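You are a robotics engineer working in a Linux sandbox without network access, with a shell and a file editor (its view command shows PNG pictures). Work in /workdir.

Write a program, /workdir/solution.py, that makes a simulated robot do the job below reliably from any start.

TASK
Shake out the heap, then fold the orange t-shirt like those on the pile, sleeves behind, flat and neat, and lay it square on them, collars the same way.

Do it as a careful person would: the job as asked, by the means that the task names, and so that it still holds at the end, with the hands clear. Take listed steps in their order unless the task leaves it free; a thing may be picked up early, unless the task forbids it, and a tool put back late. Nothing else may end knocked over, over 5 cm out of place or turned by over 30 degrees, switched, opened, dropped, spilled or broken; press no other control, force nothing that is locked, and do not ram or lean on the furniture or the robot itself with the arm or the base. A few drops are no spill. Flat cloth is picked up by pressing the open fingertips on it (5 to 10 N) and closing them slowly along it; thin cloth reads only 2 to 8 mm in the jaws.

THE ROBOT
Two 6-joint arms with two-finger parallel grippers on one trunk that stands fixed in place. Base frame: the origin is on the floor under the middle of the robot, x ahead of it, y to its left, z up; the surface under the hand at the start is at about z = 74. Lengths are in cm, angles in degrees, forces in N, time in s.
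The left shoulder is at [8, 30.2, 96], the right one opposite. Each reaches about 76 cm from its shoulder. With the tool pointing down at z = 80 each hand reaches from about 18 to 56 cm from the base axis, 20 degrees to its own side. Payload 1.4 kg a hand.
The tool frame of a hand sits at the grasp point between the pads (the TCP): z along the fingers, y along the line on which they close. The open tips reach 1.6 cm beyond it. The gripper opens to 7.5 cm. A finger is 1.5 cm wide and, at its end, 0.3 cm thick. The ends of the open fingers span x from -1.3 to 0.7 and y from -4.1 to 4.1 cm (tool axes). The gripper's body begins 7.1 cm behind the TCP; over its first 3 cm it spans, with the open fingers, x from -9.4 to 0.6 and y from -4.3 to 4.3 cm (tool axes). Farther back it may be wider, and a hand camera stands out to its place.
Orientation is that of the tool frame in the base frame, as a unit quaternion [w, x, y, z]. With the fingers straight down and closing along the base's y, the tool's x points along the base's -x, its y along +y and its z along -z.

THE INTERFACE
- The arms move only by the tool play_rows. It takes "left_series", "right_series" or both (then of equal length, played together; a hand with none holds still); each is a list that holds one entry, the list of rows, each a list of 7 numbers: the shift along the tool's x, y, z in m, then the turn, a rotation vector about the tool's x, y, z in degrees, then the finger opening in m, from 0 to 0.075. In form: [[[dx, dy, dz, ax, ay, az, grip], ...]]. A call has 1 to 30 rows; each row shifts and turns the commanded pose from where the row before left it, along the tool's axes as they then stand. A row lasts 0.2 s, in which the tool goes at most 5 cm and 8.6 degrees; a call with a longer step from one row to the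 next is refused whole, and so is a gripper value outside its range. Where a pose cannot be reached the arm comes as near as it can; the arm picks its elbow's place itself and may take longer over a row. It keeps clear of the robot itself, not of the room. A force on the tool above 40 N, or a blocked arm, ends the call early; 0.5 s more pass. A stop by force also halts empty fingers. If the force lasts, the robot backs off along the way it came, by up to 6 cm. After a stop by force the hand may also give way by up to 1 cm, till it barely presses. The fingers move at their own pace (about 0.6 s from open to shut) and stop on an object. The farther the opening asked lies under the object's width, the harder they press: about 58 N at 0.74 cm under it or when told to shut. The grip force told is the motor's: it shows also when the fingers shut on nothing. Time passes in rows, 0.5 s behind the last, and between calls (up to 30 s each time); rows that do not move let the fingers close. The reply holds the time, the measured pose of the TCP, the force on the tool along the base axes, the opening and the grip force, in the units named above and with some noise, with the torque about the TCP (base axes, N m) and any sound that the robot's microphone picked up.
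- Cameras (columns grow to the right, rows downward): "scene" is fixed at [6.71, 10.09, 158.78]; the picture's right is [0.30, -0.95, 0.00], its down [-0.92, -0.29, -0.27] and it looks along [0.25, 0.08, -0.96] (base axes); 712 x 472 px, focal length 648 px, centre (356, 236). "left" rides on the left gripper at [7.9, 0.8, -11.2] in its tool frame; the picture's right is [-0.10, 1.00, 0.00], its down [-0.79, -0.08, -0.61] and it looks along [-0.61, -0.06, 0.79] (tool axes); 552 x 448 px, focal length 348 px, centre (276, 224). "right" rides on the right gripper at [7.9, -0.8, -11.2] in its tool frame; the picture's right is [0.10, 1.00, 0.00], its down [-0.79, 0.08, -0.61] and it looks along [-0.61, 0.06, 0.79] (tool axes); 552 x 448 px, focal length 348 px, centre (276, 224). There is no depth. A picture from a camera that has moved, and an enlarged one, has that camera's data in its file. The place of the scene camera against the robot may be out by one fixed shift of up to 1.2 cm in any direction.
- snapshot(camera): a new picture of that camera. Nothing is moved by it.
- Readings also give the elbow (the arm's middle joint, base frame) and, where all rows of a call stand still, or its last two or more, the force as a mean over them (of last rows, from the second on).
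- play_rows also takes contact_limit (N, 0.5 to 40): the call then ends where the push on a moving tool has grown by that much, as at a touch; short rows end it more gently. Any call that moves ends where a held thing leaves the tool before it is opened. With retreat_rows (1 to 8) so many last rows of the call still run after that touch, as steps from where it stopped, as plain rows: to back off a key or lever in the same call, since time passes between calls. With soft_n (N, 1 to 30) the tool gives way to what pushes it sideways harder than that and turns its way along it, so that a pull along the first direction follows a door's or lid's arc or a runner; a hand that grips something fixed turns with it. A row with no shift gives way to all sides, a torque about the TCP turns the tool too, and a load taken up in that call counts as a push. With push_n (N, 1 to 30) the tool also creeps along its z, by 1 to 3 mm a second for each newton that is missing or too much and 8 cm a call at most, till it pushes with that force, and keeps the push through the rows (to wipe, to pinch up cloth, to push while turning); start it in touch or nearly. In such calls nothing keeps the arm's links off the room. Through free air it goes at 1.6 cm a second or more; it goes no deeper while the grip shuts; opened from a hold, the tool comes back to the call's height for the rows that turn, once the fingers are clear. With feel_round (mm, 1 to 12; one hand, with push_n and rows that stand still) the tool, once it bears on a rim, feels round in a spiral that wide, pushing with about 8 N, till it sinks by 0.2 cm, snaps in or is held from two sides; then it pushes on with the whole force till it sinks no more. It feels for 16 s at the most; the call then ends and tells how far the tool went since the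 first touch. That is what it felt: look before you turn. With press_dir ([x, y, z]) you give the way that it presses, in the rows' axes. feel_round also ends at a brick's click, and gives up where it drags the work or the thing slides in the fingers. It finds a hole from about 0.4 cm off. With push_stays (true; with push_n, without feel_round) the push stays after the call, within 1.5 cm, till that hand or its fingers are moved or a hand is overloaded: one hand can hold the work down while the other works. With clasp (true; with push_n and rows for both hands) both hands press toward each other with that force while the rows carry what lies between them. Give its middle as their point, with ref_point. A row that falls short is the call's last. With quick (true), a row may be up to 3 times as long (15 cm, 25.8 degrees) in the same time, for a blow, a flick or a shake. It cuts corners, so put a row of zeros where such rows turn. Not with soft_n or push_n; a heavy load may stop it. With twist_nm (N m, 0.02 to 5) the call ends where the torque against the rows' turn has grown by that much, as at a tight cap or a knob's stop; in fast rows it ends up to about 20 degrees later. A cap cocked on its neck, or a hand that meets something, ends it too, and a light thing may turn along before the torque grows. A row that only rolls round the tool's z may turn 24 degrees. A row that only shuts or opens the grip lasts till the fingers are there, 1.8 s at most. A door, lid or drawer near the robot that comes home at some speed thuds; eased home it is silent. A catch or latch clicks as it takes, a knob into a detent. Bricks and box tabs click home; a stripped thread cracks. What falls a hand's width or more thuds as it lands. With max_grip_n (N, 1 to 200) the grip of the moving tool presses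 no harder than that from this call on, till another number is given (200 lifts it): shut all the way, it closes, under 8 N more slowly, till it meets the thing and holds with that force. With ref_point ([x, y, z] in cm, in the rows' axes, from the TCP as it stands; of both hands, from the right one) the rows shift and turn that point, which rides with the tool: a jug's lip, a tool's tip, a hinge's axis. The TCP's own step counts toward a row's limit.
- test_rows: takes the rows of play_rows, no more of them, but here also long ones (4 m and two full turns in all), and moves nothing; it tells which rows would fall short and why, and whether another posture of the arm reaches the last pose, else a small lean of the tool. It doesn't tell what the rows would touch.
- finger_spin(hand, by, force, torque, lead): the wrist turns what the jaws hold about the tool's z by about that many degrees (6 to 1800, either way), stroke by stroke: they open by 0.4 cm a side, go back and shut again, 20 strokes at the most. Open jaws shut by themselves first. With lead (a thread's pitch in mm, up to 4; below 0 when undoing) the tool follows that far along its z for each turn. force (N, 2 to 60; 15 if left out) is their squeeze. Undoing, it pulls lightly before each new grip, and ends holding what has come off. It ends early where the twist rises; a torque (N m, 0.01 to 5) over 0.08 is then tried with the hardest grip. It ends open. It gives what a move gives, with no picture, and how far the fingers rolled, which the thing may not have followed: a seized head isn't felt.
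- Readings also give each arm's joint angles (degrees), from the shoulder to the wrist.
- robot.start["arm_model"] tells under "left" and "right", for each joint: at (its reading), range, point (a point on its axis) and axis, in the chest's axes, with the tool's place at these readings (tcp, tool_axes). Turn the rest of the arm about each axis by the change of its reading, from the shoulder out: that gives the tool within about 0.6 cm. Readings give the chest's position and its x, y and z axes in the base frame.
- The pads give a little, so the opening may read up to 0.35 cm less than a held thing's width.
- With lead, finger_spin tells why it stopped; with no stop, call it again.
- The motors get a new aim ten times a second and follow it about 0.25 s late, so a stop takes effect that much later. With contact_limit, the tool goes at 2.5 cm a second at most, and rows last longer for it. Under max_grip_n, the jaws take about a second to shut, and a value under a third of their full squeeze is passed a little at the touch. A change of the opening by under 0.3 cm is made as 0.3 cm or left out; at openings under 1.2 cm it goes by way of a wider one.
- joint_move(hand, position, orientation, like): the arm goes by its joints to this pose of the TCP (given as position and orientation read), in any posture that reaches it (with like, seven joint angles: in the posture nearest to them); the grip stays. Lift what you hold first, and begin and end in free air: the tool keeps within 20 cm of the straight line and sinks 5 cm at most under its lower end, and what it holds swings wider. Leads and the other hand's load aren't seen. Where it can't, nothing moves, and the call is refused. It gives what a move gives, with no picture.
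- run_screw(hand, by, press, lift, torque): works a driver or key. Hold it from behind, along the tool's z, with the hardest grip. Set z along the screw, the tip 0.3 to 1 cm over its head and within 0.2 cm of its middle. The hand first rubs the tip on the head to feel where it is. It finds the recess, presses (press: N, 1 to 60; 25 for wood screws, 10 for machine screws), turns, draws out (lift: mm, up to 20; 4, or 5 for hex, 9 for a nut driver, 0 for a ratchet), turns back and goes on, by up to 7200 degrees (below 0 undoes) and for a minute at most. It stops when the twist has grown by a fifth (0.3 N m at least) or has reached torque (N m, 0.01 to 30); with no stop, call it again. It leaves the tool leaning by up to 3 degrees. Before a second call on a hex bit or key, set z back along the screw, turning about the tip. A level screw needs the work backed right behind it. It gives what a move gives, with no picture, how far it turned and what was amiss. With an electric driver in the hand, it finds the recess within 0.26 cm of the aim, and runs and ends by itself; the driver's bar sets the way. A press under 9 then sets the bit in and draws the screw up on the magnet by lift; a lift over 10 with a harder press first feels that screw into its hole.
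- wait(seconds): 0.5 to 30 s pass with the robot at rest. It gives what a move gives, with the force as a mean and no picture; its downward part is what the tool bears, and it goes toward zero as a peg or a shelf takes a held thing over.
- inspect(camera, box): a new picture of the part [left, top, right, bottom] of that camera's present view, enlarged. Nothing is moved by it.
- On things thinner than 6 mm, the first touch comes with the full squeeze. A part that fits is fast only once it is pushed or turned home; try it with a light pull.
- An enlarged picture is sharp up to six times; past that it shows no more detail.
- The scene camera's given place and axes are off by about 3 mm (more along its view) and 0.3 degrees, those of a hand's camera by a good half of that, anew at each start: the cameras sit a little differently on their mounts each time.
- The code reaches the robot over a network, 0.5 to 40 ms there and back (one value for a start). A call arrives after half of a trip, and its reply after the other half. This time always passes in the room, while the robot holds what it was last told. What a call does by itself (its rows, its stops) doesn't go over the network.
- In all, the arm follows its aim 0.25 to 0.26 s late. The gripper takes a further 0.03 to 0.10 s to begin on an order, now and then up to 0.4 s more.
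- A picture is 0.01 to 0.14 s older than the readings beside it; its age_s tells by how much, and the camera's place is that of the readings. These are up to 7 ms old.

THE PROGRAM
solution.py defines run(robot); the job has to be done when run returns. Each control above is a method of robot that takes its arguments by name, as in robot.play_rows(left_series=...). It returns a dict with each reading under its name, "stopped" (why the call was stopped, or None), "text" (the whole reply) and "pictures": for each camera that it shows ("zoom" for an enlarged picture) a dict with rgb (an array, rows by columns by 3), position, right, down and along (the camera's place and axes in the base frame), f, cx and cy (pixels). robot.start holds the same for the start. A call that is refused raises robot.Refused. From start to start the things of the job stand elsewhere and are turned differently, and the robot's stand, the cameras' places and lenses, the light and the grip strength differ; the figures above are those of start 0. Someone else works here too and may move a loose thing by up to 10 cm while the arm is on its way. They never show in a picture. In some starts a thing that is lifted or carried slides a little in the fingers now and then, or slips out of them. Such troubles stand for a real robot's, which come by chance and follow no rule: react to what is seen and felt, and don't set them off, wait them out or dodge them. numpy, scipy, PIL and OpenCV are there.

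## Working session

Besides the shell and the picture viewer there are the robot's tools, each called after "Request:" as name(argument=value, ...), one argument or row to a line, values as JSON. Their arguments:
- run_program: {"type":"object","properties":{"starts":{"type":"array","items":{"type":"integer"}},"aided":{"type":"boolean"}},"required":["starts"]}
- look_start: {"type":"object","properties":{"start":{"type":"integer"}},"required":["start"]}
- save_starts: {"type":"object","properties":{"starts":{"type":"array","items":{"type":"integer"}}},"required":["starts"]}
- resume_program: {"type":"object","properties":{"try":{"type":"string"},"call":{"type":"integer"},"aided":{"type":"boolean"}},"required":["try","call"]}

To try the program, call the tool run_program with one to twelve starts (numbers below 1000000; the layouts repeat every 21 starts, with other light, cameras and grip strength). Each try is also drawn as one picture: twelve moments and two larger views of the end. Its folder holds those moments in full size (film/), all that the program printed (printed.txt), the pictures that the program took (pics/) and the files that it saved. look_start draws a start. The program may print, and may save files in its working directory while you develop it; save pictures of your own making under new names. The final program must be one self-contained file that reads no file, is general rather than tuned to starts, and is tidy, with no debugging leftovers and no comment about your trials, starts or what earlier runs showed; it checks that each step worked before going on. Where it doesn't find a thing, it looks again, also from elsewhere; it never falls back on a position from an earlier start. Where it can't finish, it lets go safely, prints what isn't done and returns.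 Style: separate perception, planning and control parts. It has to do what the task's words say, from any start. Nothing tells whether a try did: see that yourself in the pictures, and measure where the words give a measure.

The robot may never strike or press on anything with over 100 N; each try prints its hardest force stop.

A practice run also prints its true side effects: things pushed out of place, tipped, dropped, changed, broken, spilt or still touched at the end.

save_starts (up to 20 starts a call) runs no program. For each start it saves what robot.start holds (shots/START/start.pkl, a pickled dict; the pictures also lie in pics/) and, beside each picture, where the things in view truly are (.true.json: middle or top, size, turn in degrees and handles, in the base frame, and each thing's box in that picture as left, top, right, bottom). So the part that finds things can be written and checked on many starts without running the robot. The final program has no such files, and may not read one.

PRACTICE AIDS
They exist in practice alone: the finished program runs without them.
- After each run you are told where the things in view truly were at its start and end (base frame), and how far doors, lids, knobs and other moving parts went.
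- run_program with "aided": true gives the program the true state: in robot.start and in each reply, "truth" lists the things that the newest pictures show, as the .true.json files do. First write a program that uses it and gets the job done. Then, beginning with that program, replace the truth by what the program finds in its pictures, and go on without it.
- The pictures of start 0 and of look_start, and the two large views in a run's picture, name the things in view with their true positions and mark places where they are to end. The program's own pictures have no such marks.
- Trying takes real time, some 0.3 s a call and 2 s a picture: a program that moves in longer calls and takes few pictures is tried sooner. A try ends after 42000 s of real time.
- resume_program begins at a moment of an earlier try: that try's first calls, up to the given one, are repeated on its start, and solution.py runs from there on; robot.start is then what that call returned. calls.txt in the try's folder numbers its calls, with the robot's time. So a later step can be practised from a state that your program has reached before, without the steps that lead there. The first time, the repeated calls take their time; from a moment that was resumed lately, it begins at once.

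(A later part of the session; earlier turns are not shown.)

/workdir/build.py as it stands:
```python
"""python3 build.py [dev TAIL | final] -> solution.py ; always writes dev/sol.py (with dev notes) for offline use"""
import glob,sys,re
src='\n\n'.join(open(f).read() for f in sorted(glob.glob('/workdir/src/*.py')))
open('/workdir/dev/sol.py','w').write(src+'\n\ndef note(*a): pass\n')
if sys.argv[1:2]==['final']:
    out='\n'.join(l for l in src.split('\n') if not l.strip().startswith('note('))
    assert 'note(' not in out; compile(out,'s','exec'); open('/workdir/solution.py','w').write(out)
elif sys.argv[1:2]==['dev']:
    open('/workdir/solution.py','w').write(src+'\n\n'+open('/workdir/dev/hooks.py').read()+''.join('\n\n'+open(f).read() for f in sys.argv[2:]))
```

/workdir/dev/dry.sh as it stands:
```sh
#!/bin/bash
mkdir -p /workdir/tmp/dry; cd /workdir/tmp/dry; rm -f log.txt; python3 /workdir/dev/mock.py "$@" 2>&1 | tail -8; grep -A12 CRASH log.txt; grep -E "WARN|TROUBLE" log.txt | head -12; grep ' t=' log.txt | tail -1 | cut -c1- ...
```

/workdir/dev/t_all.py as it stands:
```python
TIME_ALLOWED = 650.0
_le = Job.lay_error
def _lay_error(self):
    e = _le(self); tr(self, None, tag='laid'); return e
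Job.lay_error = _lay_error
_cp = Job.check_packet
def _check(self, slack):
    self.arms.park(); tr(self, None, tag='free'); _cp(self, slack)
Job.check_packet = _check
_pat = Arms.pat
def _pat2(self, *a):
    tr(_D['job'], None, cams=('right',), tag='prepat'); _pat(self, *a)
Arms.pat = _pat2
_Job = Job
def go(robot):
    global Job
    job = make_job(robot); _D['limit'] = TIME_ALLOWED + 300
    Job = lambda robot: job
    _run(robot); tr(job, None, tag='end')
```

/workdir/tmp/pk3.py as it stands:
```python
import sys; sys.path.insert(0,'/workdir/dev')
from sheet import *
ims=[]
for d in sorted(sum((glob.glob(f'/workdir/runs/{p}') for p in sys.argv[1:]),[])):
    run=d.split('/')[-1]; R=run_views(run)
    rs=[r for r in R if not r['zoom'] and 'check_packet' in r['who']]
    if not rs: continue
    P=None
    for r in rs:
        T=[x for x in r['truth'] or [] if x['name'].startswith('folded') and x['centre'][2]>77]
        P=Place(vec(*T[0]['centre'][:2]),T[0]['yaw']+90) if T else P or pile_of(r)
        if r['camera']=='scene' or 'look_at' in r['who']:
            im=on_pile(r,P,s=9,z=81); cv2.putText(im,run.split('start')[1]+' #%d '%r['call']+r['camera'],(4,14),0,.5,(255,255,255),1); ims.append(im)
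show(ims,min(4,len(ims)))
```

```bash
cd /workdir && sed -i 's/^TIME_ALLOWED = 650.0/TIME_ALLOWED = 950.0/; s/TIME_ALLOWED + 300/TIME_ALLOWED + 0/' dev/t_all.py && python3 build.py && python3 build.py dev dev/t_all.py && (time bash dev/dry.sh 3 /workdir/tmp/fake4.py) 2>&1 | tail -20; grep -E "sag|step" tmp/dry/log.txt | head -12
```

```text
WARN clearance let_go<lay_on_pile<fold 1.7
#162 [travel<park<tidy_up] 0s t=261.9 | r [ 18.2 -53.  100. 

real	0m8.891s
user	0m8.403s
sys	0m0.476s
   sag -2.83
   step 0.0 r [-0.  0. -0.] 
   step 0.0 r [-0.  0. -0.] 
   step 0.0 r [-0.  0. -0.] 
   step 0.0 r [-0.  0. -0.] 
   step 0.0 r [-0.  0. -0.] 
   step 0.0 r [-0.  0. -0.] 
   step 0.0 r [-0.  0. -0.] 
   step 0.0 r [-0.  0. -0.] 
   sag -3.09
   step 0.0 r [ 0.  0. -0.] 
   step 0.0 r [ 0.  0. -0.] 
```

Request:
run_program(
  starts=[139,140,141,142,143,144,145,146,147,148,149,150],
  aided=true,
)

```text
start 139: the program ran to its end; ended at 296 s after 178 calls; force stops 0; side effects: none; picture: runs/060_start139/film.png
truly, at the start (base frame, cm): orange t-shirt middle [31.6, 22.6, 78.6], its own corners (two of the hem, then the upper outer ends) [[21.8, 26.9, 74.2], [25.0, 25.0, 74.1], [22.0, 18.7, 77.0], [22.1, 20.1, 74.4]], the middle of its top edge [37.4, 20.5, 81.9], 12% lying open; folded orange t-shirt middle [43.3, -31.9, 77.9], turned -79.0 degrees; folded orange t-shirt middle [42.6, -31.5, 76.0], turned -82.0 degrees; shirt board middle [43.2, -31.7, 74.5], turned -81.0 degrees
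truly, at the end (base frame, cm): orange t-shirt middle [36.3, -34.6, 80.0], its own corners (two of the hem, then the upper outer ends) [[45.3, -30.5, 79.2], [49.6, -40.0, 80.1], [37.9, -31.5, 80.2], [40.7, -37.0, 79.4]], the middle of its top edge [55.6, -29.5, 79.1], 31% lying open; folded orange t-shirt middle [39.9, -33.8, 77.9], turned -76.0 degrees; folded orange t-shirt middle [39.2, -33.4, 76.0], turned -78.0 degrees; shirt board middle [39.7, -33.6, 74.5], turned -77.0 degrees
Not done: the pile is not back in its place

start 140: the program ran to its end; ended at 402 s after 239 calls; force stops 0; side effects: none; picture: runs/060_start140/film.png
truly, at the start (base frame, cm): orange t-shirt middle [27.6, 20.5, 78.1], its own corners (two of the hem, then the upper outer ends) [[37.1, 21.8, 74.9], [26.8, 18.3, 74.1], [36.3, 31.2, 74.8], [35.2, 14.1, 74.1]], the middle of its top edge [17.0, 23.9, 74.4], 12% lying open; folded orange t-shirt middle [42.6, -34.0, 77.9], turned -81.0 degrees; folded orange t-shirt middle [41.9, -33.6, 76.0], turned -83.0 degrees; shirt board middle [42.4, -33.8, 74.5], turned -82.0 degrees
truly, at the end (base frame, cm): orange t-shirt middle [39.0, -33.7, 80.0], its own corners (two of the hem, then the upper outer ends) [[49.7, -26.5, 80.2], [46.0, -43.2, 79.5], [43.8, -32.3, 80.2], [45.6, -35.2, 79.0]], the middle of its top edge [58.2, -30.3, 79.1], 32% lying open; folded orange t-shirt middle [42.0, -33.2, 77.9], turned -83.0 degrees; folded orange t-shirt middle [41.3, -32.7, 76.0], turned -85.0 degrees; shirt board middle [41.8, -33.0, 74.5], turned -84.0 degrees
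truly, parts that move: left curtain slides from 0 (shut) to 806 (open) mm: 644.6 at the start, 644.6 to 644.6 on the way, 644.6 at the end

start 141: the program ran to its end; ended at 577 s after 346 calls; force stops 0; side effects: none; picture: runs/060_start141/film.png
truly, at the start (base frame, cm): orange t-shirt middle [32.4, 16.3, 78.6], its own corners (two of the hem, then the upper outer ends) [[42.2, 12.1, 74.2], [39.0, 14.0, 74.1], [42.0, 20.3, 77.0], [41.9, 18.9, 74.4]], the middle of its top edge [26.6, 18.4, 81.9], 12% lying open
truly, at the end (base frame, cm): orange t-shirt middle [48.8, -34.6, 80.0], its own corners (two of the hem, then the upper outer ends) [[60.8, -31.9, 79.7], [53.8, -46.4, 79.5], [52.3, -35.7, 79.0], [57.2, -33.3, 79.0]], the middle of its top edge [68.2, -37.1, 79.1], 33% lying open; folded orange t-shirt middle [51.0, -34.4, 77.9], turned -100.0 degrees; folded orange t-shirt middle [50.5, -33.8, 76.0], turned -103.0 degrees
truly, parts that move: left curtain slides from 0 (shut) to 806 (open) mm: 644.6 at the start, 644.6 to 644.6 on the way, 644.6 at the end
This go failed: the fingers caught no cloth

start 142: the program ran to its end; ended at 870 s after 526 calls; force stops 1, the hardest at 49 N; side effects: none; picture: runs/060_start142/film.png
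truly, at the start (base frame, cm): orange t-shirt middle [32.6, 15.5, 78.1], its own corners (two of the hem, then the upper outer ends) [[42.1, 16.8, 74.9], [31.8, 13.3, 74.1], [41.3, 26.2, 74.8], [40.2, 9.1, 74.1]], the middle of its top edge [22.0, 18.9, 74.4], 12% lying open; folded orange t-shirt middle [50.0, -31.1, 77.9], turned -70.0 degrees; folded orange t-shirt middle [49.2, -30.8, 76.0], turned -73.0 degrees; shirt board middle [49.7, -30.9, 74.5], turned -71.0 degrees
truly, at the end (base frame, cm): orange t-shirt middle [45.9, -33.2, 80.0], its own corners (two of the hem, then the upper outer ends) [[53.4, -22.7, 79.9], [56.7, -39.7, 80.6], [53.1, -30.4, 80.3], [51.8, -27.0, 79.0]], the middle of its top edge [62.6, -22.3, 79.1], 32% lying open; folded orange t-shirt middle [49.0, -31.1, 77.9], turned -65.0 degrees; folded orange t-shirt middle [48.2, -30.8, 76.0], turned -68.0 degrees
truly, parts that move: left curtain slides from 0 (shut) to 806 (open) mm: 644.6 at the start, 644.6 to 644.6 on the way, 644.6 at the end
This go failed: the fingers caught no cloth
This go failed: a move ended early: out of reach

start 143: the program ran to its end; ended at 421 s after 253 calls; force stops 0; side effects: none; picture: runs/060_start143/film.png
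truly, at the start (base frame, cm): orange t-shirt middle [27.6, 20.5, 78.1], its own corners (two of the hem, then the upper outer ends) [[37.1, 21.8, 74.9], [26.8, 18.3, 74.1], [36.3, 31.2, 74.8], [35.2, 14.1, 74.1]], the middle of its top edge [17.0, 23.9, 74.4], 12% lying open; folded orange t-shirt middle [43.8, -36.0, 77.9], turned -93.0 degrees; folded orange t-shirt middle [43.2, -35.4, 76.0], turned -96.0 degrees; shirt board middle [43.6, -35.8, 74.5], turned -95.0 degrees
truly, at the end (base frame, cm): orange t-shirt middle [40.3, -37.8, 79.8], its own corners (two of the hem, then the upper outer ends) [[54.6, -34.6, 79.1], [49.0, -45.3, 79.7], [44.3, -38.1, 79.0], [44.1, -33.7, 79.0]], the middle of its top edge [57.9, -37.8, 79.1], 31% lying open; folded orange t-shirt middle [43.7, -36.9, 77.9], turned -95.0 degrees; folded orange t-shirt middle [43.1, -36.3, 76.0], turned -97.0 degrees; shirt board middle [43.6, -36.6, 74.5], turned -96.0 degrees
truly, parts that move: left curtain slides from 0 (shut) to 806 (open) mm: 644.6 at the start, 644.6 to 644.6 on the way, 644.6 at the end

start 144: the program ran to its end; ended at 446 s after 288 calls; force stops 0; side effects: none; picture: runs/060_start144/film.png
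truly, at the start (base frame, cm): orange t-shirt middle [27.6, 15.5, 78.1], its own corners (two of the hem, then the upper outer ends) [[37.1, 16.8, 74.9], [26.8, 13.3, 74.1], [36.3, 26.2, 74.8], [35.2, 9.1, 74.1]], the middle of its top edge [17.0, 18.9, 74.4], 12% lying open
truly, at the end (base frame, cm): orange t-shirt middle [39.1, -38.9, 80.0], its own corners (two of the hem, then the upper outer ends) [[50.4, -32.8, 79.1], [47.4, -48.2, 79.5], [43.8, -38.7, 80.0], [45.5, -41.6, 79.3]], the middle of its top edge [58.2, -36.3, 79.1], 32% lying open; folded orange t-shirt middle [41.1, -38.1, 77.9], turned -85.0 degrees; folded orange t-shirt middle [40.5, -37.6, 76.0], turned -87.0 degrees; shirt board middle [40.9, -37.9, 74.5], turned -86.0 degrees
truly, parts that move: left curtain slides from 0 (shut) to 806 (open) mm: 644.6 at the start, 644.6 to 644.6 on the way, 644.6 at the end

start 145: the program ran to its end; ended at 244 s after 153 calls; force stops 0; side effects: none; picture: runs/060_start145/film.png
truly, at the start (base frame, cm): orange t-shirt middle [31.4, 23.5, 78.1], its own corners (two of the hem, then the upper outer ends) [[21.9, 22.2, 74.9], [32.2, 25.7, 74.1], [22.7, 12.8, 74.8], [23.8, 29.9, 74.1]], the middle of its top edge [42.0, 20.1, 74.4], 12% lying open; folded orange t-shirt middle [46.2, -31.5, 77.9], turned -66.0 degrees; folded orange t-shirt middle [45.4, -31.3, 76.0], turned -68.0 degrees; shirt board middle [45.9, -31.4, 74.5], turned -67.0 degrees
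truly, at the end (base frame, cm): orange t-shirt middle [46.1, -32.2, 80.1], its own corners (two of the hem, then the upper outer ends) [[56.0, -20.0, 80.3], [51.9, -36.6, 81.2], [50.7, -28.3, 80.2], [52.4, -28.2, 79.0]], the middle of its top edge [62.0, -22.9, 79.1], 31% lying open; folded orange t-shirt middle [46.7, -31.6, 77.9], turned -62.0 degrees; folded orange t-shirt middle [45.9, -31.4, 76.0], turned -65.0 degrees; shirt board middle [46.5, -31.4, 74.5], turned -64.0 degrees
truly, parts that move: left curtain slides from 0 (shut) to 806 (open) mm: 644.6 at the start, 644.6 to 644.6 on the way, 644.6 at the end

start 146: the program ran to its end; ended at 386 s after 240 calls; force stops 0; side effects: none; picture: runs/060_start146/film.png
truly, at the start (base frame, cm): orange t-shirt middle [32.4, 16.4, 78.6], its own corners (two of the hem, then the upper outer ends) [[42.2, 12.1, 74.2], [39.0, 14.0, 74.1], [42.0, 20.3, 77.0], [41.9, 18.9, 74.4]], the middle of its top edge [26.6, 18.5, 81.9], 12% lying open
truly, at the end (base frame, cm): orange t-shirt middle [44.4, -34.5, 80.0], its own corners (two of the hem, then the upper outer ends) [[53.9, -32.3, 79.6], [50.3, -44.8, 80.4], [50.1, -34.5, 81.2], [52.0, -33.5, 79.0]], the middle of its top edge [64.6, -37.9, 79.1], 33% lying open; folded orange t-shirt middle [47.6, -35.4, 77.9], turned -98.0 degrees; folded orange t-shirt middle [47.1, -34.7, 76.0], turned -101.0 degrees; shirt board middle [47.5, -35.1, 74.5], turned -99.0 degrees
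truly, parts that move: left curtain slides from 0 (shut) to 806 (open) mm: 644.6 at the start, 644.6 to 644.6 on the way, 644.6 at the end

start 147: the program ran to its end; ended at 744 s after 446 calls; force stops 0; side effects: none; picture: runs/060_start147/film.png
truly, at the start (base frame, cm): orange t-shirt middle [32.4, 16.4, 78.6], its own corners (two of the hem, then the upper outer ends) [[42.2, 12.1, 74.2], [39.0, 14.0, 74.1], [42.0, 20.3, 77.0], [41.9, 18.9, 74.4]], the middle of its top edge [26.6, 18.5, 81.9], 12% lying open; folded orange t-shirt middle [47.3, -39.5, 77.9], turned -107.0 degrees; folded orange t-shirt middle [46.9, -38.7, 76.0], turned -109.0 degrees; shirt board middle [47.2, -39.2, 74.5], turned -108.0 degrees
truly, at the end (base frame, cm): orange t-shirt middle [44.8, -38.3, 79.9], its own corners (two of the hem, then the upper outer ends) [[60.5, -36.3, 79.3], [47.2, -50.4, 79.5], [50.4, -42.5, 79.0], [50.9, -32.9, 79.1]], the middle of its top edge [60.3, -44.3, 79.4], 32% lying open; folded orange t-shirt middle [46.3, -39.0, 77.9], turned -109.0 degrees; folded orange t-shirt middle [45.9, -38.2, 76.0], turned -112.0 degrees; shirt board middle [46.2, -38.7, 74.5], turned -110.0 degrees
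truly, parts that move: left curtain slides from 0 (shut) to 806 (open) mm: 644.6 at the start, 644.6 to 644.6 on the way, 644.6 at the end
This go failed: the shirt does not lie square on the pile
This go failed: the cloth lies out of reach

start 148: the program ran to its end; ended at 360 s after 218 calls; force stops 0; side effects: none; picture: runs/060_start148/film.png
truly, at the start (base frame, cm): orange t-shirt middle [32.4, 16.3, 78.6], its own corners (two of the hem, then the upper outer ends) [[42.2, 12.1, 74.2], [39.0, 14.0, 74.1], [42.0, 20.3, 77.0], [41.9, 18.9, 74.4]], the middle of its top edge [26.6, 18.4, 81.9], 12% lying open
truly, at the end (base frame, cm): orange t-shirt middle [41.3, -32.6, 80.1], its own corners (two of the hem, then the upper outer ends) [[52.5, -25.2, 79.4], [46.4, -39.9, 80.0], [47.7, -31.1, 80.8], [49.5, -35.1, 79.4]], the middle of its top edge [57.1, -30.6, 79.7], 31% lying open; folded orange t-shirt middle [44.5, -32.4, 77.9], turned -82.0 degrees; folded orange t-shirt middle [43.8, -31.9, 76.0], turned -85.0 degrees; shirt board middle [44.4, -32.1, 74.5], turned -84.0 degrees

start 149: the program ran to its end; ended at 865 s after 504 calls; force stops 0; side effects: none; picture: runs/060_start149/film.png
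truly, at the start (base frame, cm): orange t-shirt middle [32.4, 16.4, 78.6], its own corners (two of the hem, then the upper outer ends) [[42.2, 12.1, 74.2], [39.0, 14.0, 74.1], [42.0, 20.3, 77.0], [41.9, 18.9, 74.4]], the middle of its top edge [26.6, 18.5, 81.9], 12% lying open; folded orange t-shirt middle [50.0, -36.1, 77.9], turned -95.0 degrees; folded orange t-shirt middle [49.5, -35.5, 76.0], turned -98.0 degrees; shirt board middle [49.9, -35.9, 74.5], turned -96.0 degrees
truly, at the end (base frame, cm): orange t-shirt middle [43.2, 20.1, 78.0], its own corners (two of the hem, then the upper outer ends) [[43.7, 8.5, 74.2], [42.0, 12.4, 78.4], [38.7, 14.7, 74.1], [47.4, 19.5, 74.4]], the middle of its top edge [54.2, 14.6, 74.5], 13% lying open; folded orange t-shirt middle [49.6, -35.8, 77.9], turned -96.0 degrees; folded orange t-shirt middle [49.1, -35.1, 76.0], turned -98.0 degrees; shirt board middle [49.5, -35.5, 74.5], turned -97.0 degrees
truly, parts that move: left curtain slides from 0 (shut) to 806 (open) mm: 644.6 at the start, 644.6 to 644.6 on the way, 644.6 at the end
This go failed: a move ended early: out of reach
This go failed: a move ended early: out of reach
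Not done: the shirt does not lie neatly folded on the pile

start 150: the program ran to its end; ended at 624 s after 353 calls; force stops 0; side effects: none; picture: runs/060_start150/film.png
truly, at the start (base frame, cm): orange t-shirt middle [31.4, 23.5, 78.1], its own corners (two of the hem, then the upper outer ends) [[21.9, 22.2, 74.9], [32.3, 25.7, 74.1], [22.8, 12.8, 74.8], [23.9, 29.9, 74.1]], the middle of its top edge [42.0, 20.0, 74.4], 12% lying open
truly, at the end (base frame, cm): orange t-shirt middle [48.5, 25.7, 75.0], its own corners (two of the hem, then the upper outer ends) [[68.2, 30.9, 74.2], [42.9, 9.7, 74.1], [35.6, 4.2, 74.2], [71.4, 39.1, 74.1]], the middle of its top edge [63.9, 13.1, 75.0], 51% lying open
truly, parts that move: left curtain slides from 0 (shut) to 806 (open) mm: 644.6 at the start, 644.6 to 644.6 on the way, 644.6 at the end
This go failed: the fold across is not neat
Not done: the shirt does not lie neatly folded on the pile
```

```bash
cd /workdir && cp -r src src_060 && python3 dev/brief.py 060 | grep -vE "LOCAL (prepat|free)" | cut -c1-260
```

```text
== 139 R shake L shake R S73 l12 L S73 l-2 HEM0.42 L R S46 FLING@115 
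    @127 spread (22.0,15.3,2.6) 46.99 [51.2 0.4]; L R 
    @154 half (36.7,35.7,-35.4) 36.68 -23.17 24.85 -36.89 16.12 -0.9; 
    @159 push [-15. -15.5 0. 1. 19. ] (44.8,-20.0,-17.2) 0.58; 
    @189 half (36.7,35.7,-35.5) 36.65 -23.17 24.83 -36.99 15.98 -0.84; L R L R 
    @223 LOCAL laid own [[7.8, 1.1], [8.7, -11.1], [0.2, 0.1], [1.4, -3.2], [16.7, -2.1]] box [[15.5, -13.0], [13.7, 11.9], [-18.6, 13.0], [-17.0, -17.0]] 0.3 86.2; 
    @223 laid [ 0.5 -3.8 3. ]; 
    @238 LOCAL laid own [[6.1, 1.7], [7.8, -8.6], [-1.3, 2.5], [-0.0, -3.3], [16.2, -0.0]] box [[17.7, -7.6], [13.7, 13.0], [-19.0, 15.6], [-17.8, -14.6]] 0.29 86.0; 
    @238 laid [-0.1 -1.7 2.5]; 
    @260 packet [-0.4 -1.2] [1.6 2.1]; 
    @267 push [-15. 15.5 0. -1. 21. ] (42.8,-31.9,13.6) 0.87; 
    @295 LOCAL end own [[6.0, 1.9], [7.9, -8.4], [-1.4, 2.7], [0.0, -3.3], [16.3, 0.4]] box [[-17.3, -15.1], [15.0, -10.9], [13.6, 13.5], [-19.3, 15.7]] 0.31 82.7;
== 140 R shake L shake R S63 l24 l14 shake L S68 l1 L S68 l2 HEM0.26 L R S45 FLING@149 
    @158 spread (20.8,16.9,0.2) 46.9 None; L shake R S68 l4 R S77 l-2 L S68 l3 HEM0.47 L R S46 FLING@263 
    @269 spread (21.2,17.1,2.9) 46.99 [46.3 -0.4]; L R 
    @292 half (34.8,37.2,-37.5) 37.4 -24.12 23.89 -37.03 17.14 0.96; 
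    @295 push [-11.2 -15.5 0. 1. 19. ] (43.4,-18.7,-15.1) 0.33; 
    @318 half (34.8,37.2,-37.6) 37.45 -24.17 23.89 -37.06 17.14 0.96; L R L 
    @353 LOCAL laid own [[8.6, 5.6], [2.9, -10.3], [2.1, 0.7], [3.4, -2.4], [16.4, 0.8]] box [[17.8, -7.2], [15.1, 12.9], [-19.0, 15.1], [-17.0, -15.1]] 0.31 84.5; 
    @353 laid [-0.1 -0.8 -2. ]; 
    @375 packet [-0.5 -0.2] [1.7 1.3]; 
    @382 push [-11.2 15.5 0. -1. 19. ] (41.8,-33.0,7.0) 0.26; 
    @401 LOCAL end own [[8.5, 5.7], [2.8, -10.4], [1.9, 0.7], [3.3, -2.4], [16.4, 0.9]] box [[-17.8, -15.5], [17.8, -7.1], [15.0, 13.2], [-18.9, 15.5]] 0.32 82.9;
== 141 R R shake L shake R S72 l-1 R S70 l0 HEM0.28 L R S44 FLING@120 
    @135 spread (21.2,15.7,1.1) 45.42 None; L shake R S70 l3 L S66 l4 HEM0.39 L R S44 FLING@220 
    @232 spread (21.6,14.7,2.9) 46.72 [48.2 -0. ]; L R L 
    @248 TROUBLE job the fingers caught no cloth; R shake L shake R S58 l28 l11 shake L S64 l18 l6 L S62 l-1 HEM0.39 L R S45 FLING@407 
    @419 spread (21.7,15.8,0.7) 46.16 [49.3 0.4]; L R L 
    @452 half (36.3,36.1,-35.7) 37.14 -23.65 23.49 -37.24 17.02 0.01; 
    @463 push [-15. -15.5 0. 1. 15. ] (53.2,-25.3,-33.2) 2.54; 
    @487 half (36.3,36.1,-35.7) 37.14 -23.65 23.49 -37.24 17.02 0.01; L R 
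    @522 LOCAL laid own [[9.3, 4.1], [4.9, -11.3], [1.6, -1.0], [6.0, 2.2], [17.4, 0.3]] box [[16.5, -10.8], [16.0, 14.2], [-18.7, 13.7], [-17.3, -15.9]] 0.32 85.4; 
    @522 laid [0. 0. 0.]; 
    @544 packet [ 0. -0.4] [0. 1.8]; 
    @552 push [-11.2 15.5 0. -1. 13. ] (50.4,-33.7,-10.9) 0.51; 
    @576 LOCAL end own [[9.2, 4.2], [4.8, -11.3], [1.5, -1.1], [5.9, 2.2], [17.4, 0.3]] box [[16.4, -10.8], [16.0, 14.3], [-18.8, 13.7], [-17.6, -15.3]] 0.33 82.5;
== 142 R shake L shake R S68 l5 L S57 l2 HEM0.6 L R S40 FLING@109 
    @119 spread (20.8,15.5,-2.1) 45.21 None; L shake R S65 l13 l12 
    @168 TROUBLE hem the cloth lies out of reach; shake R S65 l15 l2 R S74 l2 L S72 l0 HEM0.47 L R S44 FLING@277 
    @286 spread (21.1,16.0,0.6) 44.41 [47.2 -1.3]; L R 
    @309 half (34.9,37.2,-38.4) 35.98 -22.62 24.49 -41.35 18.14 -1.92; 
    @311 push [-11.2 -15.5 0. 1. 21. ] (47.6,-15.0,-7.4) 5.38; 
    @334 half (34.9,37.2,-38.4) 35.99 -22.62 24.49 -41.37 18.14 -1.92; L R L 
    @352 anchored left [-0.2 -0.1 -0.2] 0.51; 
    @352 TROUBLE job the fingers caught no cloth; 
    @367 push [-15. 15.5 0. -1. 23. ] (48.5,-30.2,23.2) 0.61; 
    @382 push [-15. 15.5 0. -1. 23. ] (48.2,-30.3,22.4) 0.71; R shake 
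    @418 TROUBLE hem the shirt is not in sight; shake L S51 
    @449 TROUBLE hem stopped in row 4 (right hand): the arm was blocked (forearm on the robot's body); the commanded pose is now the measured one; 
    @453 anchored left [-0. 0.3 0.2] 1.07; 
    @453 anchored right [ 0.3 -0.3 0.1] 0.67; 
    @453 TROUBLE job out of reach; 
    @460 push [-15. 15.5 0. -1. 23. ] (48.7,-30.2,24.2) 0.65; R shake L shake R S68 l-2 L S67 l2 HEM0.22 L R S44 FLING@585 
    @596 spread (21.0,14.4,-1.8) 45.94 None; L shake R S66 l8 l8 R 
    @647 TROUBLE hem the cloth lies out of reach; shake R S77 l1 L S73 l-2 HEM0.42 L R S44 FLING@730 
    @739 spread (20.4,14.6,5.0) 45.1 [45.8 1. ]; L R 
    @763 half (34.6,37.4,-37.9) 38.14 -24.67 23.35 -36.88 17.72 -0.05; 
    @765 push [-11.2 -15.5 0. 1. 21. ] (46.5,-14.7,-3.6) 3.64; 
    @789 half (34.6,37.4,-37.8) 38.13 -24.64 23.44 -36.8 17.72 -0.05; L R 
    @817 LOCAL laid own [[7.6, 5.7], [3.3, -11.4], [4.1, -1.4], [4.3, 2.5], [16.0, 2.2]] box [[16.3, -7.9], [14.1, 13.3], [-20.6, 13.5], [-16.6, -15.1]] 0.3 84.2; 
    @817 laid [-0.8 0. 2. ]; [clearance let_go<lay_on_pile<fold 1.7] 
    @840 packet [-1.1 0.5] [1.6 1.6]; 
    @847 push [-11.2 15.5 0. -1. 21. ] (48.8,-30.8,24.6) 0.5; 
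    @870 LOCAL end own [[7.5, 5.8], [3.3, -11.0], [4.0, -1.1], [4.3, 2.5], [16.0, 2.2]] box [[-16.3, -15.6], [18.6, -5.6], [14.2, 13.5], [-20.5, 14.0]] 0.32 82.9;
== 143 R shake L shake R S58 l30 l14 shake L S68 l2 L S65 l1 HEM0.37 L R S45 FLING@152 
    @167 spread (22.5,14.8,1.4) 46.94 None; L shake R S70 l9 R S77 l0 L S69 l2 HEM0.78 L R S44 FLING@274 
    @286 spread (22.0,14.8,2.2) 46.71 [43.1 -0.7]; L R 
    @311 half (36.7,35.7,-36.5) 34.89 -23.49 25.1 -37.5 15.64 0.37; 
    @317 push [-15. -15.5 0. 1. 19. ] (48.0,-24.4,-31.6) 0.0; 
    @344 half (36.7,35.7,-36.6) 35.35 -23.62 24.91 -37.59 15.57 0.47; L R 
    @372 LOCAL laid own [[10.6, 3.2], [6.2, -7.7], [0.8, -1.1], [0.2, 3.2], [14.1, 0.2]] box [[12.3, -13.1], [12.1, 14.5], [-18.5, 13.6], [-17.4, -15.1]] 0.29 84.9; 
    @372 laid [-1. -1. -0.5]; 
    @393 packet [-1.4 -0.8] [2.4 2.9]; 
    @399 push [-15. 15.5 0. -1. 19. ] (44.2,-35.6,-4.2) 0.03; 
    @421 LOCAL end own [[10.7, 3.2], [6.0, -7.9], [0.7, -1.1], [0.1, 3.2], [14.2, 0.3]] box [[12.8, -14.0], [12.0, 14.5], [-18.7, 13.9], [-17.0, -16.6]] 0.31 82.5;
== 144 R shake L shake R S60 l29 l20 shake L S69 l9 L S70 l1 HEM0.26 L R S46 FLING@149 
    @164 spread (22.8,14.9,-0.1) 45.65 None; L shake R S64 l7 R S77 l2 L S69 l1 HEM0.41 L R S43 FLING@268 
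    @280 spread (21.8,16.5,-0.3) 45.15 [47.3 -0.8]; L R 
    @303 half (35.3,36.9,-37.2) 37.54 -22.73 19.62 -39.67 16.95 -0.45; 
    @307 push [11.2 15.5 0. -1. 9. ] (40.1,-43.7,0.2) 303.53; 
    @326 push [ -7.5 -15.5 0. 1. 25. ] (45.3,-22.3,-25.0) 0.01; 
    @349 half (35.3,36.8,-37.2) 37.51 -22.74 19.61 -39.69 16.87 -0.44; L R 
    @377 LOCAL laid own [[9.7, 4.5], [5.5, -10.4], [2.6, -0.8], [4.1, -3.9], [17.1, 0.4]] box [[14.4, -12.6], [16.0, 13.2], [-17.6, 14.0], [-15.5, -14.4]] 0.31 84.9; 
    @377 laid [0. 0. 0.]; 
    @399 packet [-0. -1.3] [0.8 0.3]; 
    @407 push [-7.5 15.5 0. -1. 23. ] (39.3,-42.7,-6.8) 20.7; 
    @429 push [ 11.2 -15.5 0. 1. 5. ] (40.5,-36.9,4.5) 1.1; 
    @445 LOCAL end own [[9.7, 4.5], [5.4, -10.6], [2.6, -0.8], [4.1, -3.9], [17.2, 0.3]] box [[-17.1, -15.3], [13.2, -15.0], [16.0, 13.2], [-17.6, 14.5]] 0.32 82.4;
== 145 R shake L shake R S76 l4 L S65 l6 HEM0.43 L R S47 FLING@105 
    @113 spread (22.4,16.5,0.6) 47.41 [47.7 0.2]; L R 
    @136 half (35.1,36.9,-38.5) 38.04 -24.63 24.92 -35.45 17.13 1.05; 
    @139 push [-15. -15.5 0. 1. 25. ] (45.0,-15.2,-11.1) 1.5; 
    @164 half (35.2,36.9,-38.6) 38.03 -24.69 24.29 -35.65 17.11 1.13; L R 
    @192 LOCAL laid own [[13.6, 5.8], [2.4, -7.1], [5.1, 0.9], [6.6, 0.2], [17.5, 0.5]] box [[19.2, -7.1], [17.0, 13.8], [-16.0, 14.6], [-15.6, -13.2]] 0.29 83.6; 
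    @192 laid [ 0.8 0.1 -2.5]; [clearance let_go<lay_on_pile<fold 1.1] 
    @213 packet [0.9 0.2] [0.6 1.9]; 
    @220 push [-15. 15.5 0. -1. 27. ] (46.8,-31.1,28.1) 0.31; 
    @244 LOCAL end own [[13.7, 5.9], [2.2, -6.9], [5.1, 1.0], [6.6, 0.3], [17.6, 0.5]] box [[-17.9, -12.3], [16.9, -9.3], [17.1, 13.9], [-16.1, 14.9]] 0.31 83.0;
== 146 R shake L shake R S71 l5 L S70 l0 HEM0.23 L R S43 FLING@108 
    @122 spread (21.0,15.9,1.7) 46.94 None; L shake R S67 l3 R S77 l-1 L S72 l-2 HEM0.43 L R S42 FLING@230 
    @241 spread (21.3,14.3,2.9) 46.75 [45.1 -0.9]; L R 
    @268 half (34.4,37.5,-38.7) 38.17 -23.06 25.05 -41.67 17.93 -1.38; 
    @275 push [-15. -15.5 0. 1. 17. ] (51.2,-24.5,-32.5) 0.22; 
    @300 half (34.4,37.5,-38.6) 37.96 -23.08 25.05 -41.6 17.92 -1.38; L R L R 
    @335 LOCAL laid own [[5.9, 4.0], [4.0, -8.8], [2.5, 1.1], [4.1, 2.6], [17.2, 0.1]] box [[18.2, -8.1], [14.8, 14.6], [-20.0, 15.3], [-17.1, -13.5]] 0.32 84.1; 
    @335 laid [-0.3 -1. 0. ]; 
    @357 packet [-0.8 -0.4] [1.4 0.7]; 
    @364 push [-15. 15.5 0. -1. 17. ] (46.0,-34.7,-8.5) 0.94; 
    @385 LOCAL end own [[5.8, 3.9], [4.0, -8.9], [2.4, 1.2], [4.1, 2.5], [17.2, -0.1]] box [[18.1, -8.3], [14.8, 14.7], [-19.9, 15.5], [-18.3, -13.8]] 0.33 82.4;
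== 147 R shake L shake R S69 l2 L S67 l3 HEM0.42 L R S42 FLING@108 
    @123 spread (22.3,15.9,-0.5) 46.66 None; L shake R S65 l7 R S74 l4 L S68 l3 HEM0.4 L R S45 FLING@230 
    @242 spread (21.8,16.3,-1.8) 47.2 [47.2 -0.1]; L R 
    @269 half (35.1,37.0,-40.1) 37.43 -24.45 23.8 -38.56 16.79 1.6; 
    @274 push [-15. -15.5 0. 1. 17. ] (53.1,-29.4,-41.8) 1.69; 
    @299 half (35.1,37.0,-40.0) 37.43 -24.45 23.8 -38.54 16.79 1.6; L R 
    @327 LOCAL laid own [[10.9, 13.4], [6.8, -9.3], [5.7, -0.8], [0.3, 8.5], [17.0, 0.8]] box [[10.6, -15.7], [13.8, 15.7], [-17.4, 16.6], [-17.9, -12.6]] 0.33 84.5; 
    @327 laid [-0.4 -0.5 -1.5]; 
    @348 packet [-1. -0.] [3.3 1.2]; 
    @348 TROUBLE job the shirt does not lie square on the pile; 
    @352 TROUBLE job the cloth lies out of reach; 
    @356 push [-15. 15.5 0. -1. 17. ] (47.5,-39.0,-17.5) 0.09; R shake L shake R S68 l6 L S60 l6 HEM0.51 L R S44 FLING@476 
    @491 spread (22.3,17.3,0.1) 46.15 None; L shake R S65 l6 R S79 l1 L S69 l3 HEM0.39 L R S43 FLING@598 
    @610 spread (21.3,16.6,-1.6) 46.44 [45.2 0.2]; L R 
    @637 half (35.2,36.9,-42.3) 37.56 -25.15 23.13 -39.79 16.57 1.93; 
    @642 push [-15. -15.5 0. 1. 17. ] (52.5,-29.2,-43.0) 0.66; 
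    @667 half (35.2,36.9,-42.4) 37.55 -25.3 23.14 -39.39 16.57 1.93; L R 
    @695 LOCAL laid own [[12.5, 7.1], [4.8, -10.5], [5.0, -2.0], [2.4, 7.3], [15.0, -0.6]] box [[4.6, -15.7], [16.3, 12.8], [-15.7, 19.0], [-18.0, -13.8]] 0.31 84.8; 
    @695 laid [ 0.3 -0.1 -4. ]; 
    @716 packet [0.3 0.3] [3.3 1.3]; 
    @721 push [-15. 15.5 0. -1. 17. ] (45.8,-38.6,-19.4) 1.9; 
    @743 LOCAL end own [[12.5, 7.2], [4.6, -10.5], [5.0, -2.0], [2.4, 7.3], [15.0, -0.5]] box [[6.0, -16.2], [15.8, 13.7], [-15.6, 18.9], [-17.7, -14.2]] 0.32 83.3;
== 148 R shake L shake R S72 l0 L S70 l-0 HEM0.35 L R S45 FLING@109 
    @120 spread (21.2,16.2,0.4) 47.16 None; L shake R S65 l12 R S70 l3 L S68 l0 HEM0.55 L R S47 FLING@224 
    @233 spread (21.3,17.0,0.9) 47.41 [47.2 -0.2]; L R 
    @256 half (34.4,37.6,-38.9) 38.83 -24.71 23.69 -36.37 18.15 0.36; 
    @258 push [-15. -15.5 0. 1. 21. ] (46.0,-18.8,-20.4) 0.45; 
    @281 half (34.4,37.6,-38.9) 38.83 -24.63 23.77 -36.85 18.11 0.29; L R 
    @308 LOCAL laid own [[8.8, 6.0], [0.9, -7.9], [3.1, 0.6], [4.5, -3.5], [12.5, -0.1]] box [[11.5, -10.0], [15.8, 14.7], [-18.0, 15.7], [-18.5, -13.9]] 0.3 84.3; 
    @308 laid [-0.6 -0.4 -2.5]; [clearance let_go<lay_on_pile<fold 1.9] 
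    @329 packet [-0.6 0. ] [1.6 1.7]; 
    @337 push [-15. 15.5 0. -1. 21. ] (43.3,-31.8,8.8) 0.96; 
    @359 LOCAL end own [[8.9, 6.0], [0.8, -7.7], [3.3, 0.8], [4.6, -3.4], [12.7, 0.0]] box [[-19.1, -13.7], [11.7, -9.8], [15.9, 14.7], [-19.2, 14.8]] 0.31 83.2;
== 149 R shake L shake R S64 l2 L S63 l4 HEM0.55 L R S45 FLING@107 
    @116 spread (21.5,15.7,-1.3) 46.93 None; L shake R S65 l12 R S69 l7 L S65 l0 HEM0.22 L R S46 FLING@220 
    @226 spread (22.3,15.9,-0.0) 47.65 [47.8 -0.5]; L R 
    @248 half (35.2,36.9,-38.1) 38.46 -24.49 23.69 -37.56 17.79 0.32; 
    @250 push [-15. -15.5 0. 1. 19. ] (53.8,-23.6,-33.1) 0.85; 
    @272 half (35.2,36.9,-38.0) 38.5 -24.39 23.69 -37.46 17.79 0.32; L R L 
    @301 TROUBLE job out of reach; 
    @310 anchored left [ 0.3 0.3 -0.7] 1.01; 
    @310 anchored right [-0.1 -0.2 0.2] 1.71; 
    @314 push [-19. -8.6 1. 0. 3.5] (53.1,-24.4,-31.9) 68.6; 
    @329 push [-15. 15.5 0. -1. 19. ] (47.6,-34.8,-7.8) 2.24; L shake R shake L S49 l26 l8 shake R S68 l-2 hem- 
    @458 TROUBLE hem the hem does not lie straight; R shake L shake R S68 l21 l9 l21 l11 R S60 l27 l14 shake L S77 l2 L S69 l-1 HEM0.26 L R S46 FLING@645 
    @653 spread (21.9,15.2,3.1) 47.73 None; L shake R S64 l4 R S77 l1 L S72 l2 HEM0.44 L R S47 FLING@757 
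    @763 spread (21.5,15.0,8.6) 47.28 [44.7 0.1]; L R 
    @785 half (35.2,36.9,-39.8) 38.0 -25.32 22.83 -37.79 16.54 1.83; 
    @787 push [-11.2 -15.5 0. 1. 15. ] (52.3,-23.4,-28.9) 1.26; 
    @807 half (35.2,36.9,-39.7) 37.88 -25.31 22.82 -38.19 16.55 1.83; L R 
    @829 TROUBLE job out of reach; 
    @838 anchored left [ 0.5 0.1 -0.7] 1.09; 
    @838 anchored right [ 0.4 -0.4 0.4] 2.17; 
    @842 push [-15. 15.5 0. -1. 19. ] (48.0,-34.9,-4.6) 1.46; 
    @864 LOCAL end own [[-10.5, 43.4], [-12.6, 47.1], [-16.1, 49.1], [-8.0, 54.8], [-0.7, 50.6]] box [[-13.5, 41.6], [0.3, 50.7], [-9.2, 68.1], [-22.0, 64.8]] 0.13 84.2;
== 150 R shake L shake R S69 l14 l4 shake L S67 l11 shake R S73 l10 l10 
    @149 TROUBLE hem a corner of the shirt is not where it was put; shake L S70 l11 l11 
    @192 TROUBLE hem a corner of the shirt is not where it was put; R shake L shake R S63 l3 L S65 l4 l7 HEM0.49 L R S47 FLING@322 
    @336 spread (22.2,15.9,-1.2) 46.93 None; L shake R S68 l16 l2 R S80 l2 L S69 l3 HEM0.35 L R L S43 FLING@467 
    @479 spread (21.4,17.3,-0.9) None [44.2 -4.1]; L shake R S77 l4 L S61 l6 HEM0.33 L R S46 FLING@570 
    @581 spread (22.7,17.1,-0.4) 46.66 [48.7 -1.7]; L R R 
    @618 half (36.3,36.0,-46.2) 39.04 -26.31 17.29 -42.69 16.22 3.89; 
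    @618 TROUBLE job the fold across is not neat; 
    @623 LOCAL end own [[32.9, 54.9], [3.1, 40.6], [-5.3, 37.1], [38.0, 62.0], [24.3, 38.7]] box [[-5.5, 32.3], [41.5, 65.6], [22.0, 80.8], [-15.6, 55.3]] 0.51 77.4;
```

```bash
cd /workdir && ls -l --time-style=full-iso solution.py runs/060_start1{42,45,49}/log.txt runs/060_start142/film.png | cut -c30-; for s in 142 145 149; do grep -oE "\] [0-9]+s t=" runs/060_start$s/log.txt | tr -dc '0-9\n' | paste -sd+ | bc; done; rm -f tmp/m.png; python3 tmp/pk3.py '060_start*'
```

```text
562 1970-01-01 00:00:00.000000000 +0000 runs/060_start142/film.png
928 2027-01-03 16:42:13.623310401 +0000 runs/060_start142/log.txt
576 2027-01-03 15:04:43.054327757 +0000 runs/060_start145/log.txt
448 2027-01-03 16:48:15.792810655 +0000 runs/060_start149/log.txt
275 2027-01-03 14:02:31.836641838 +0000 solution.pybash: bc: command not found
bash: bc: command not found
bash: bc: command not found
```

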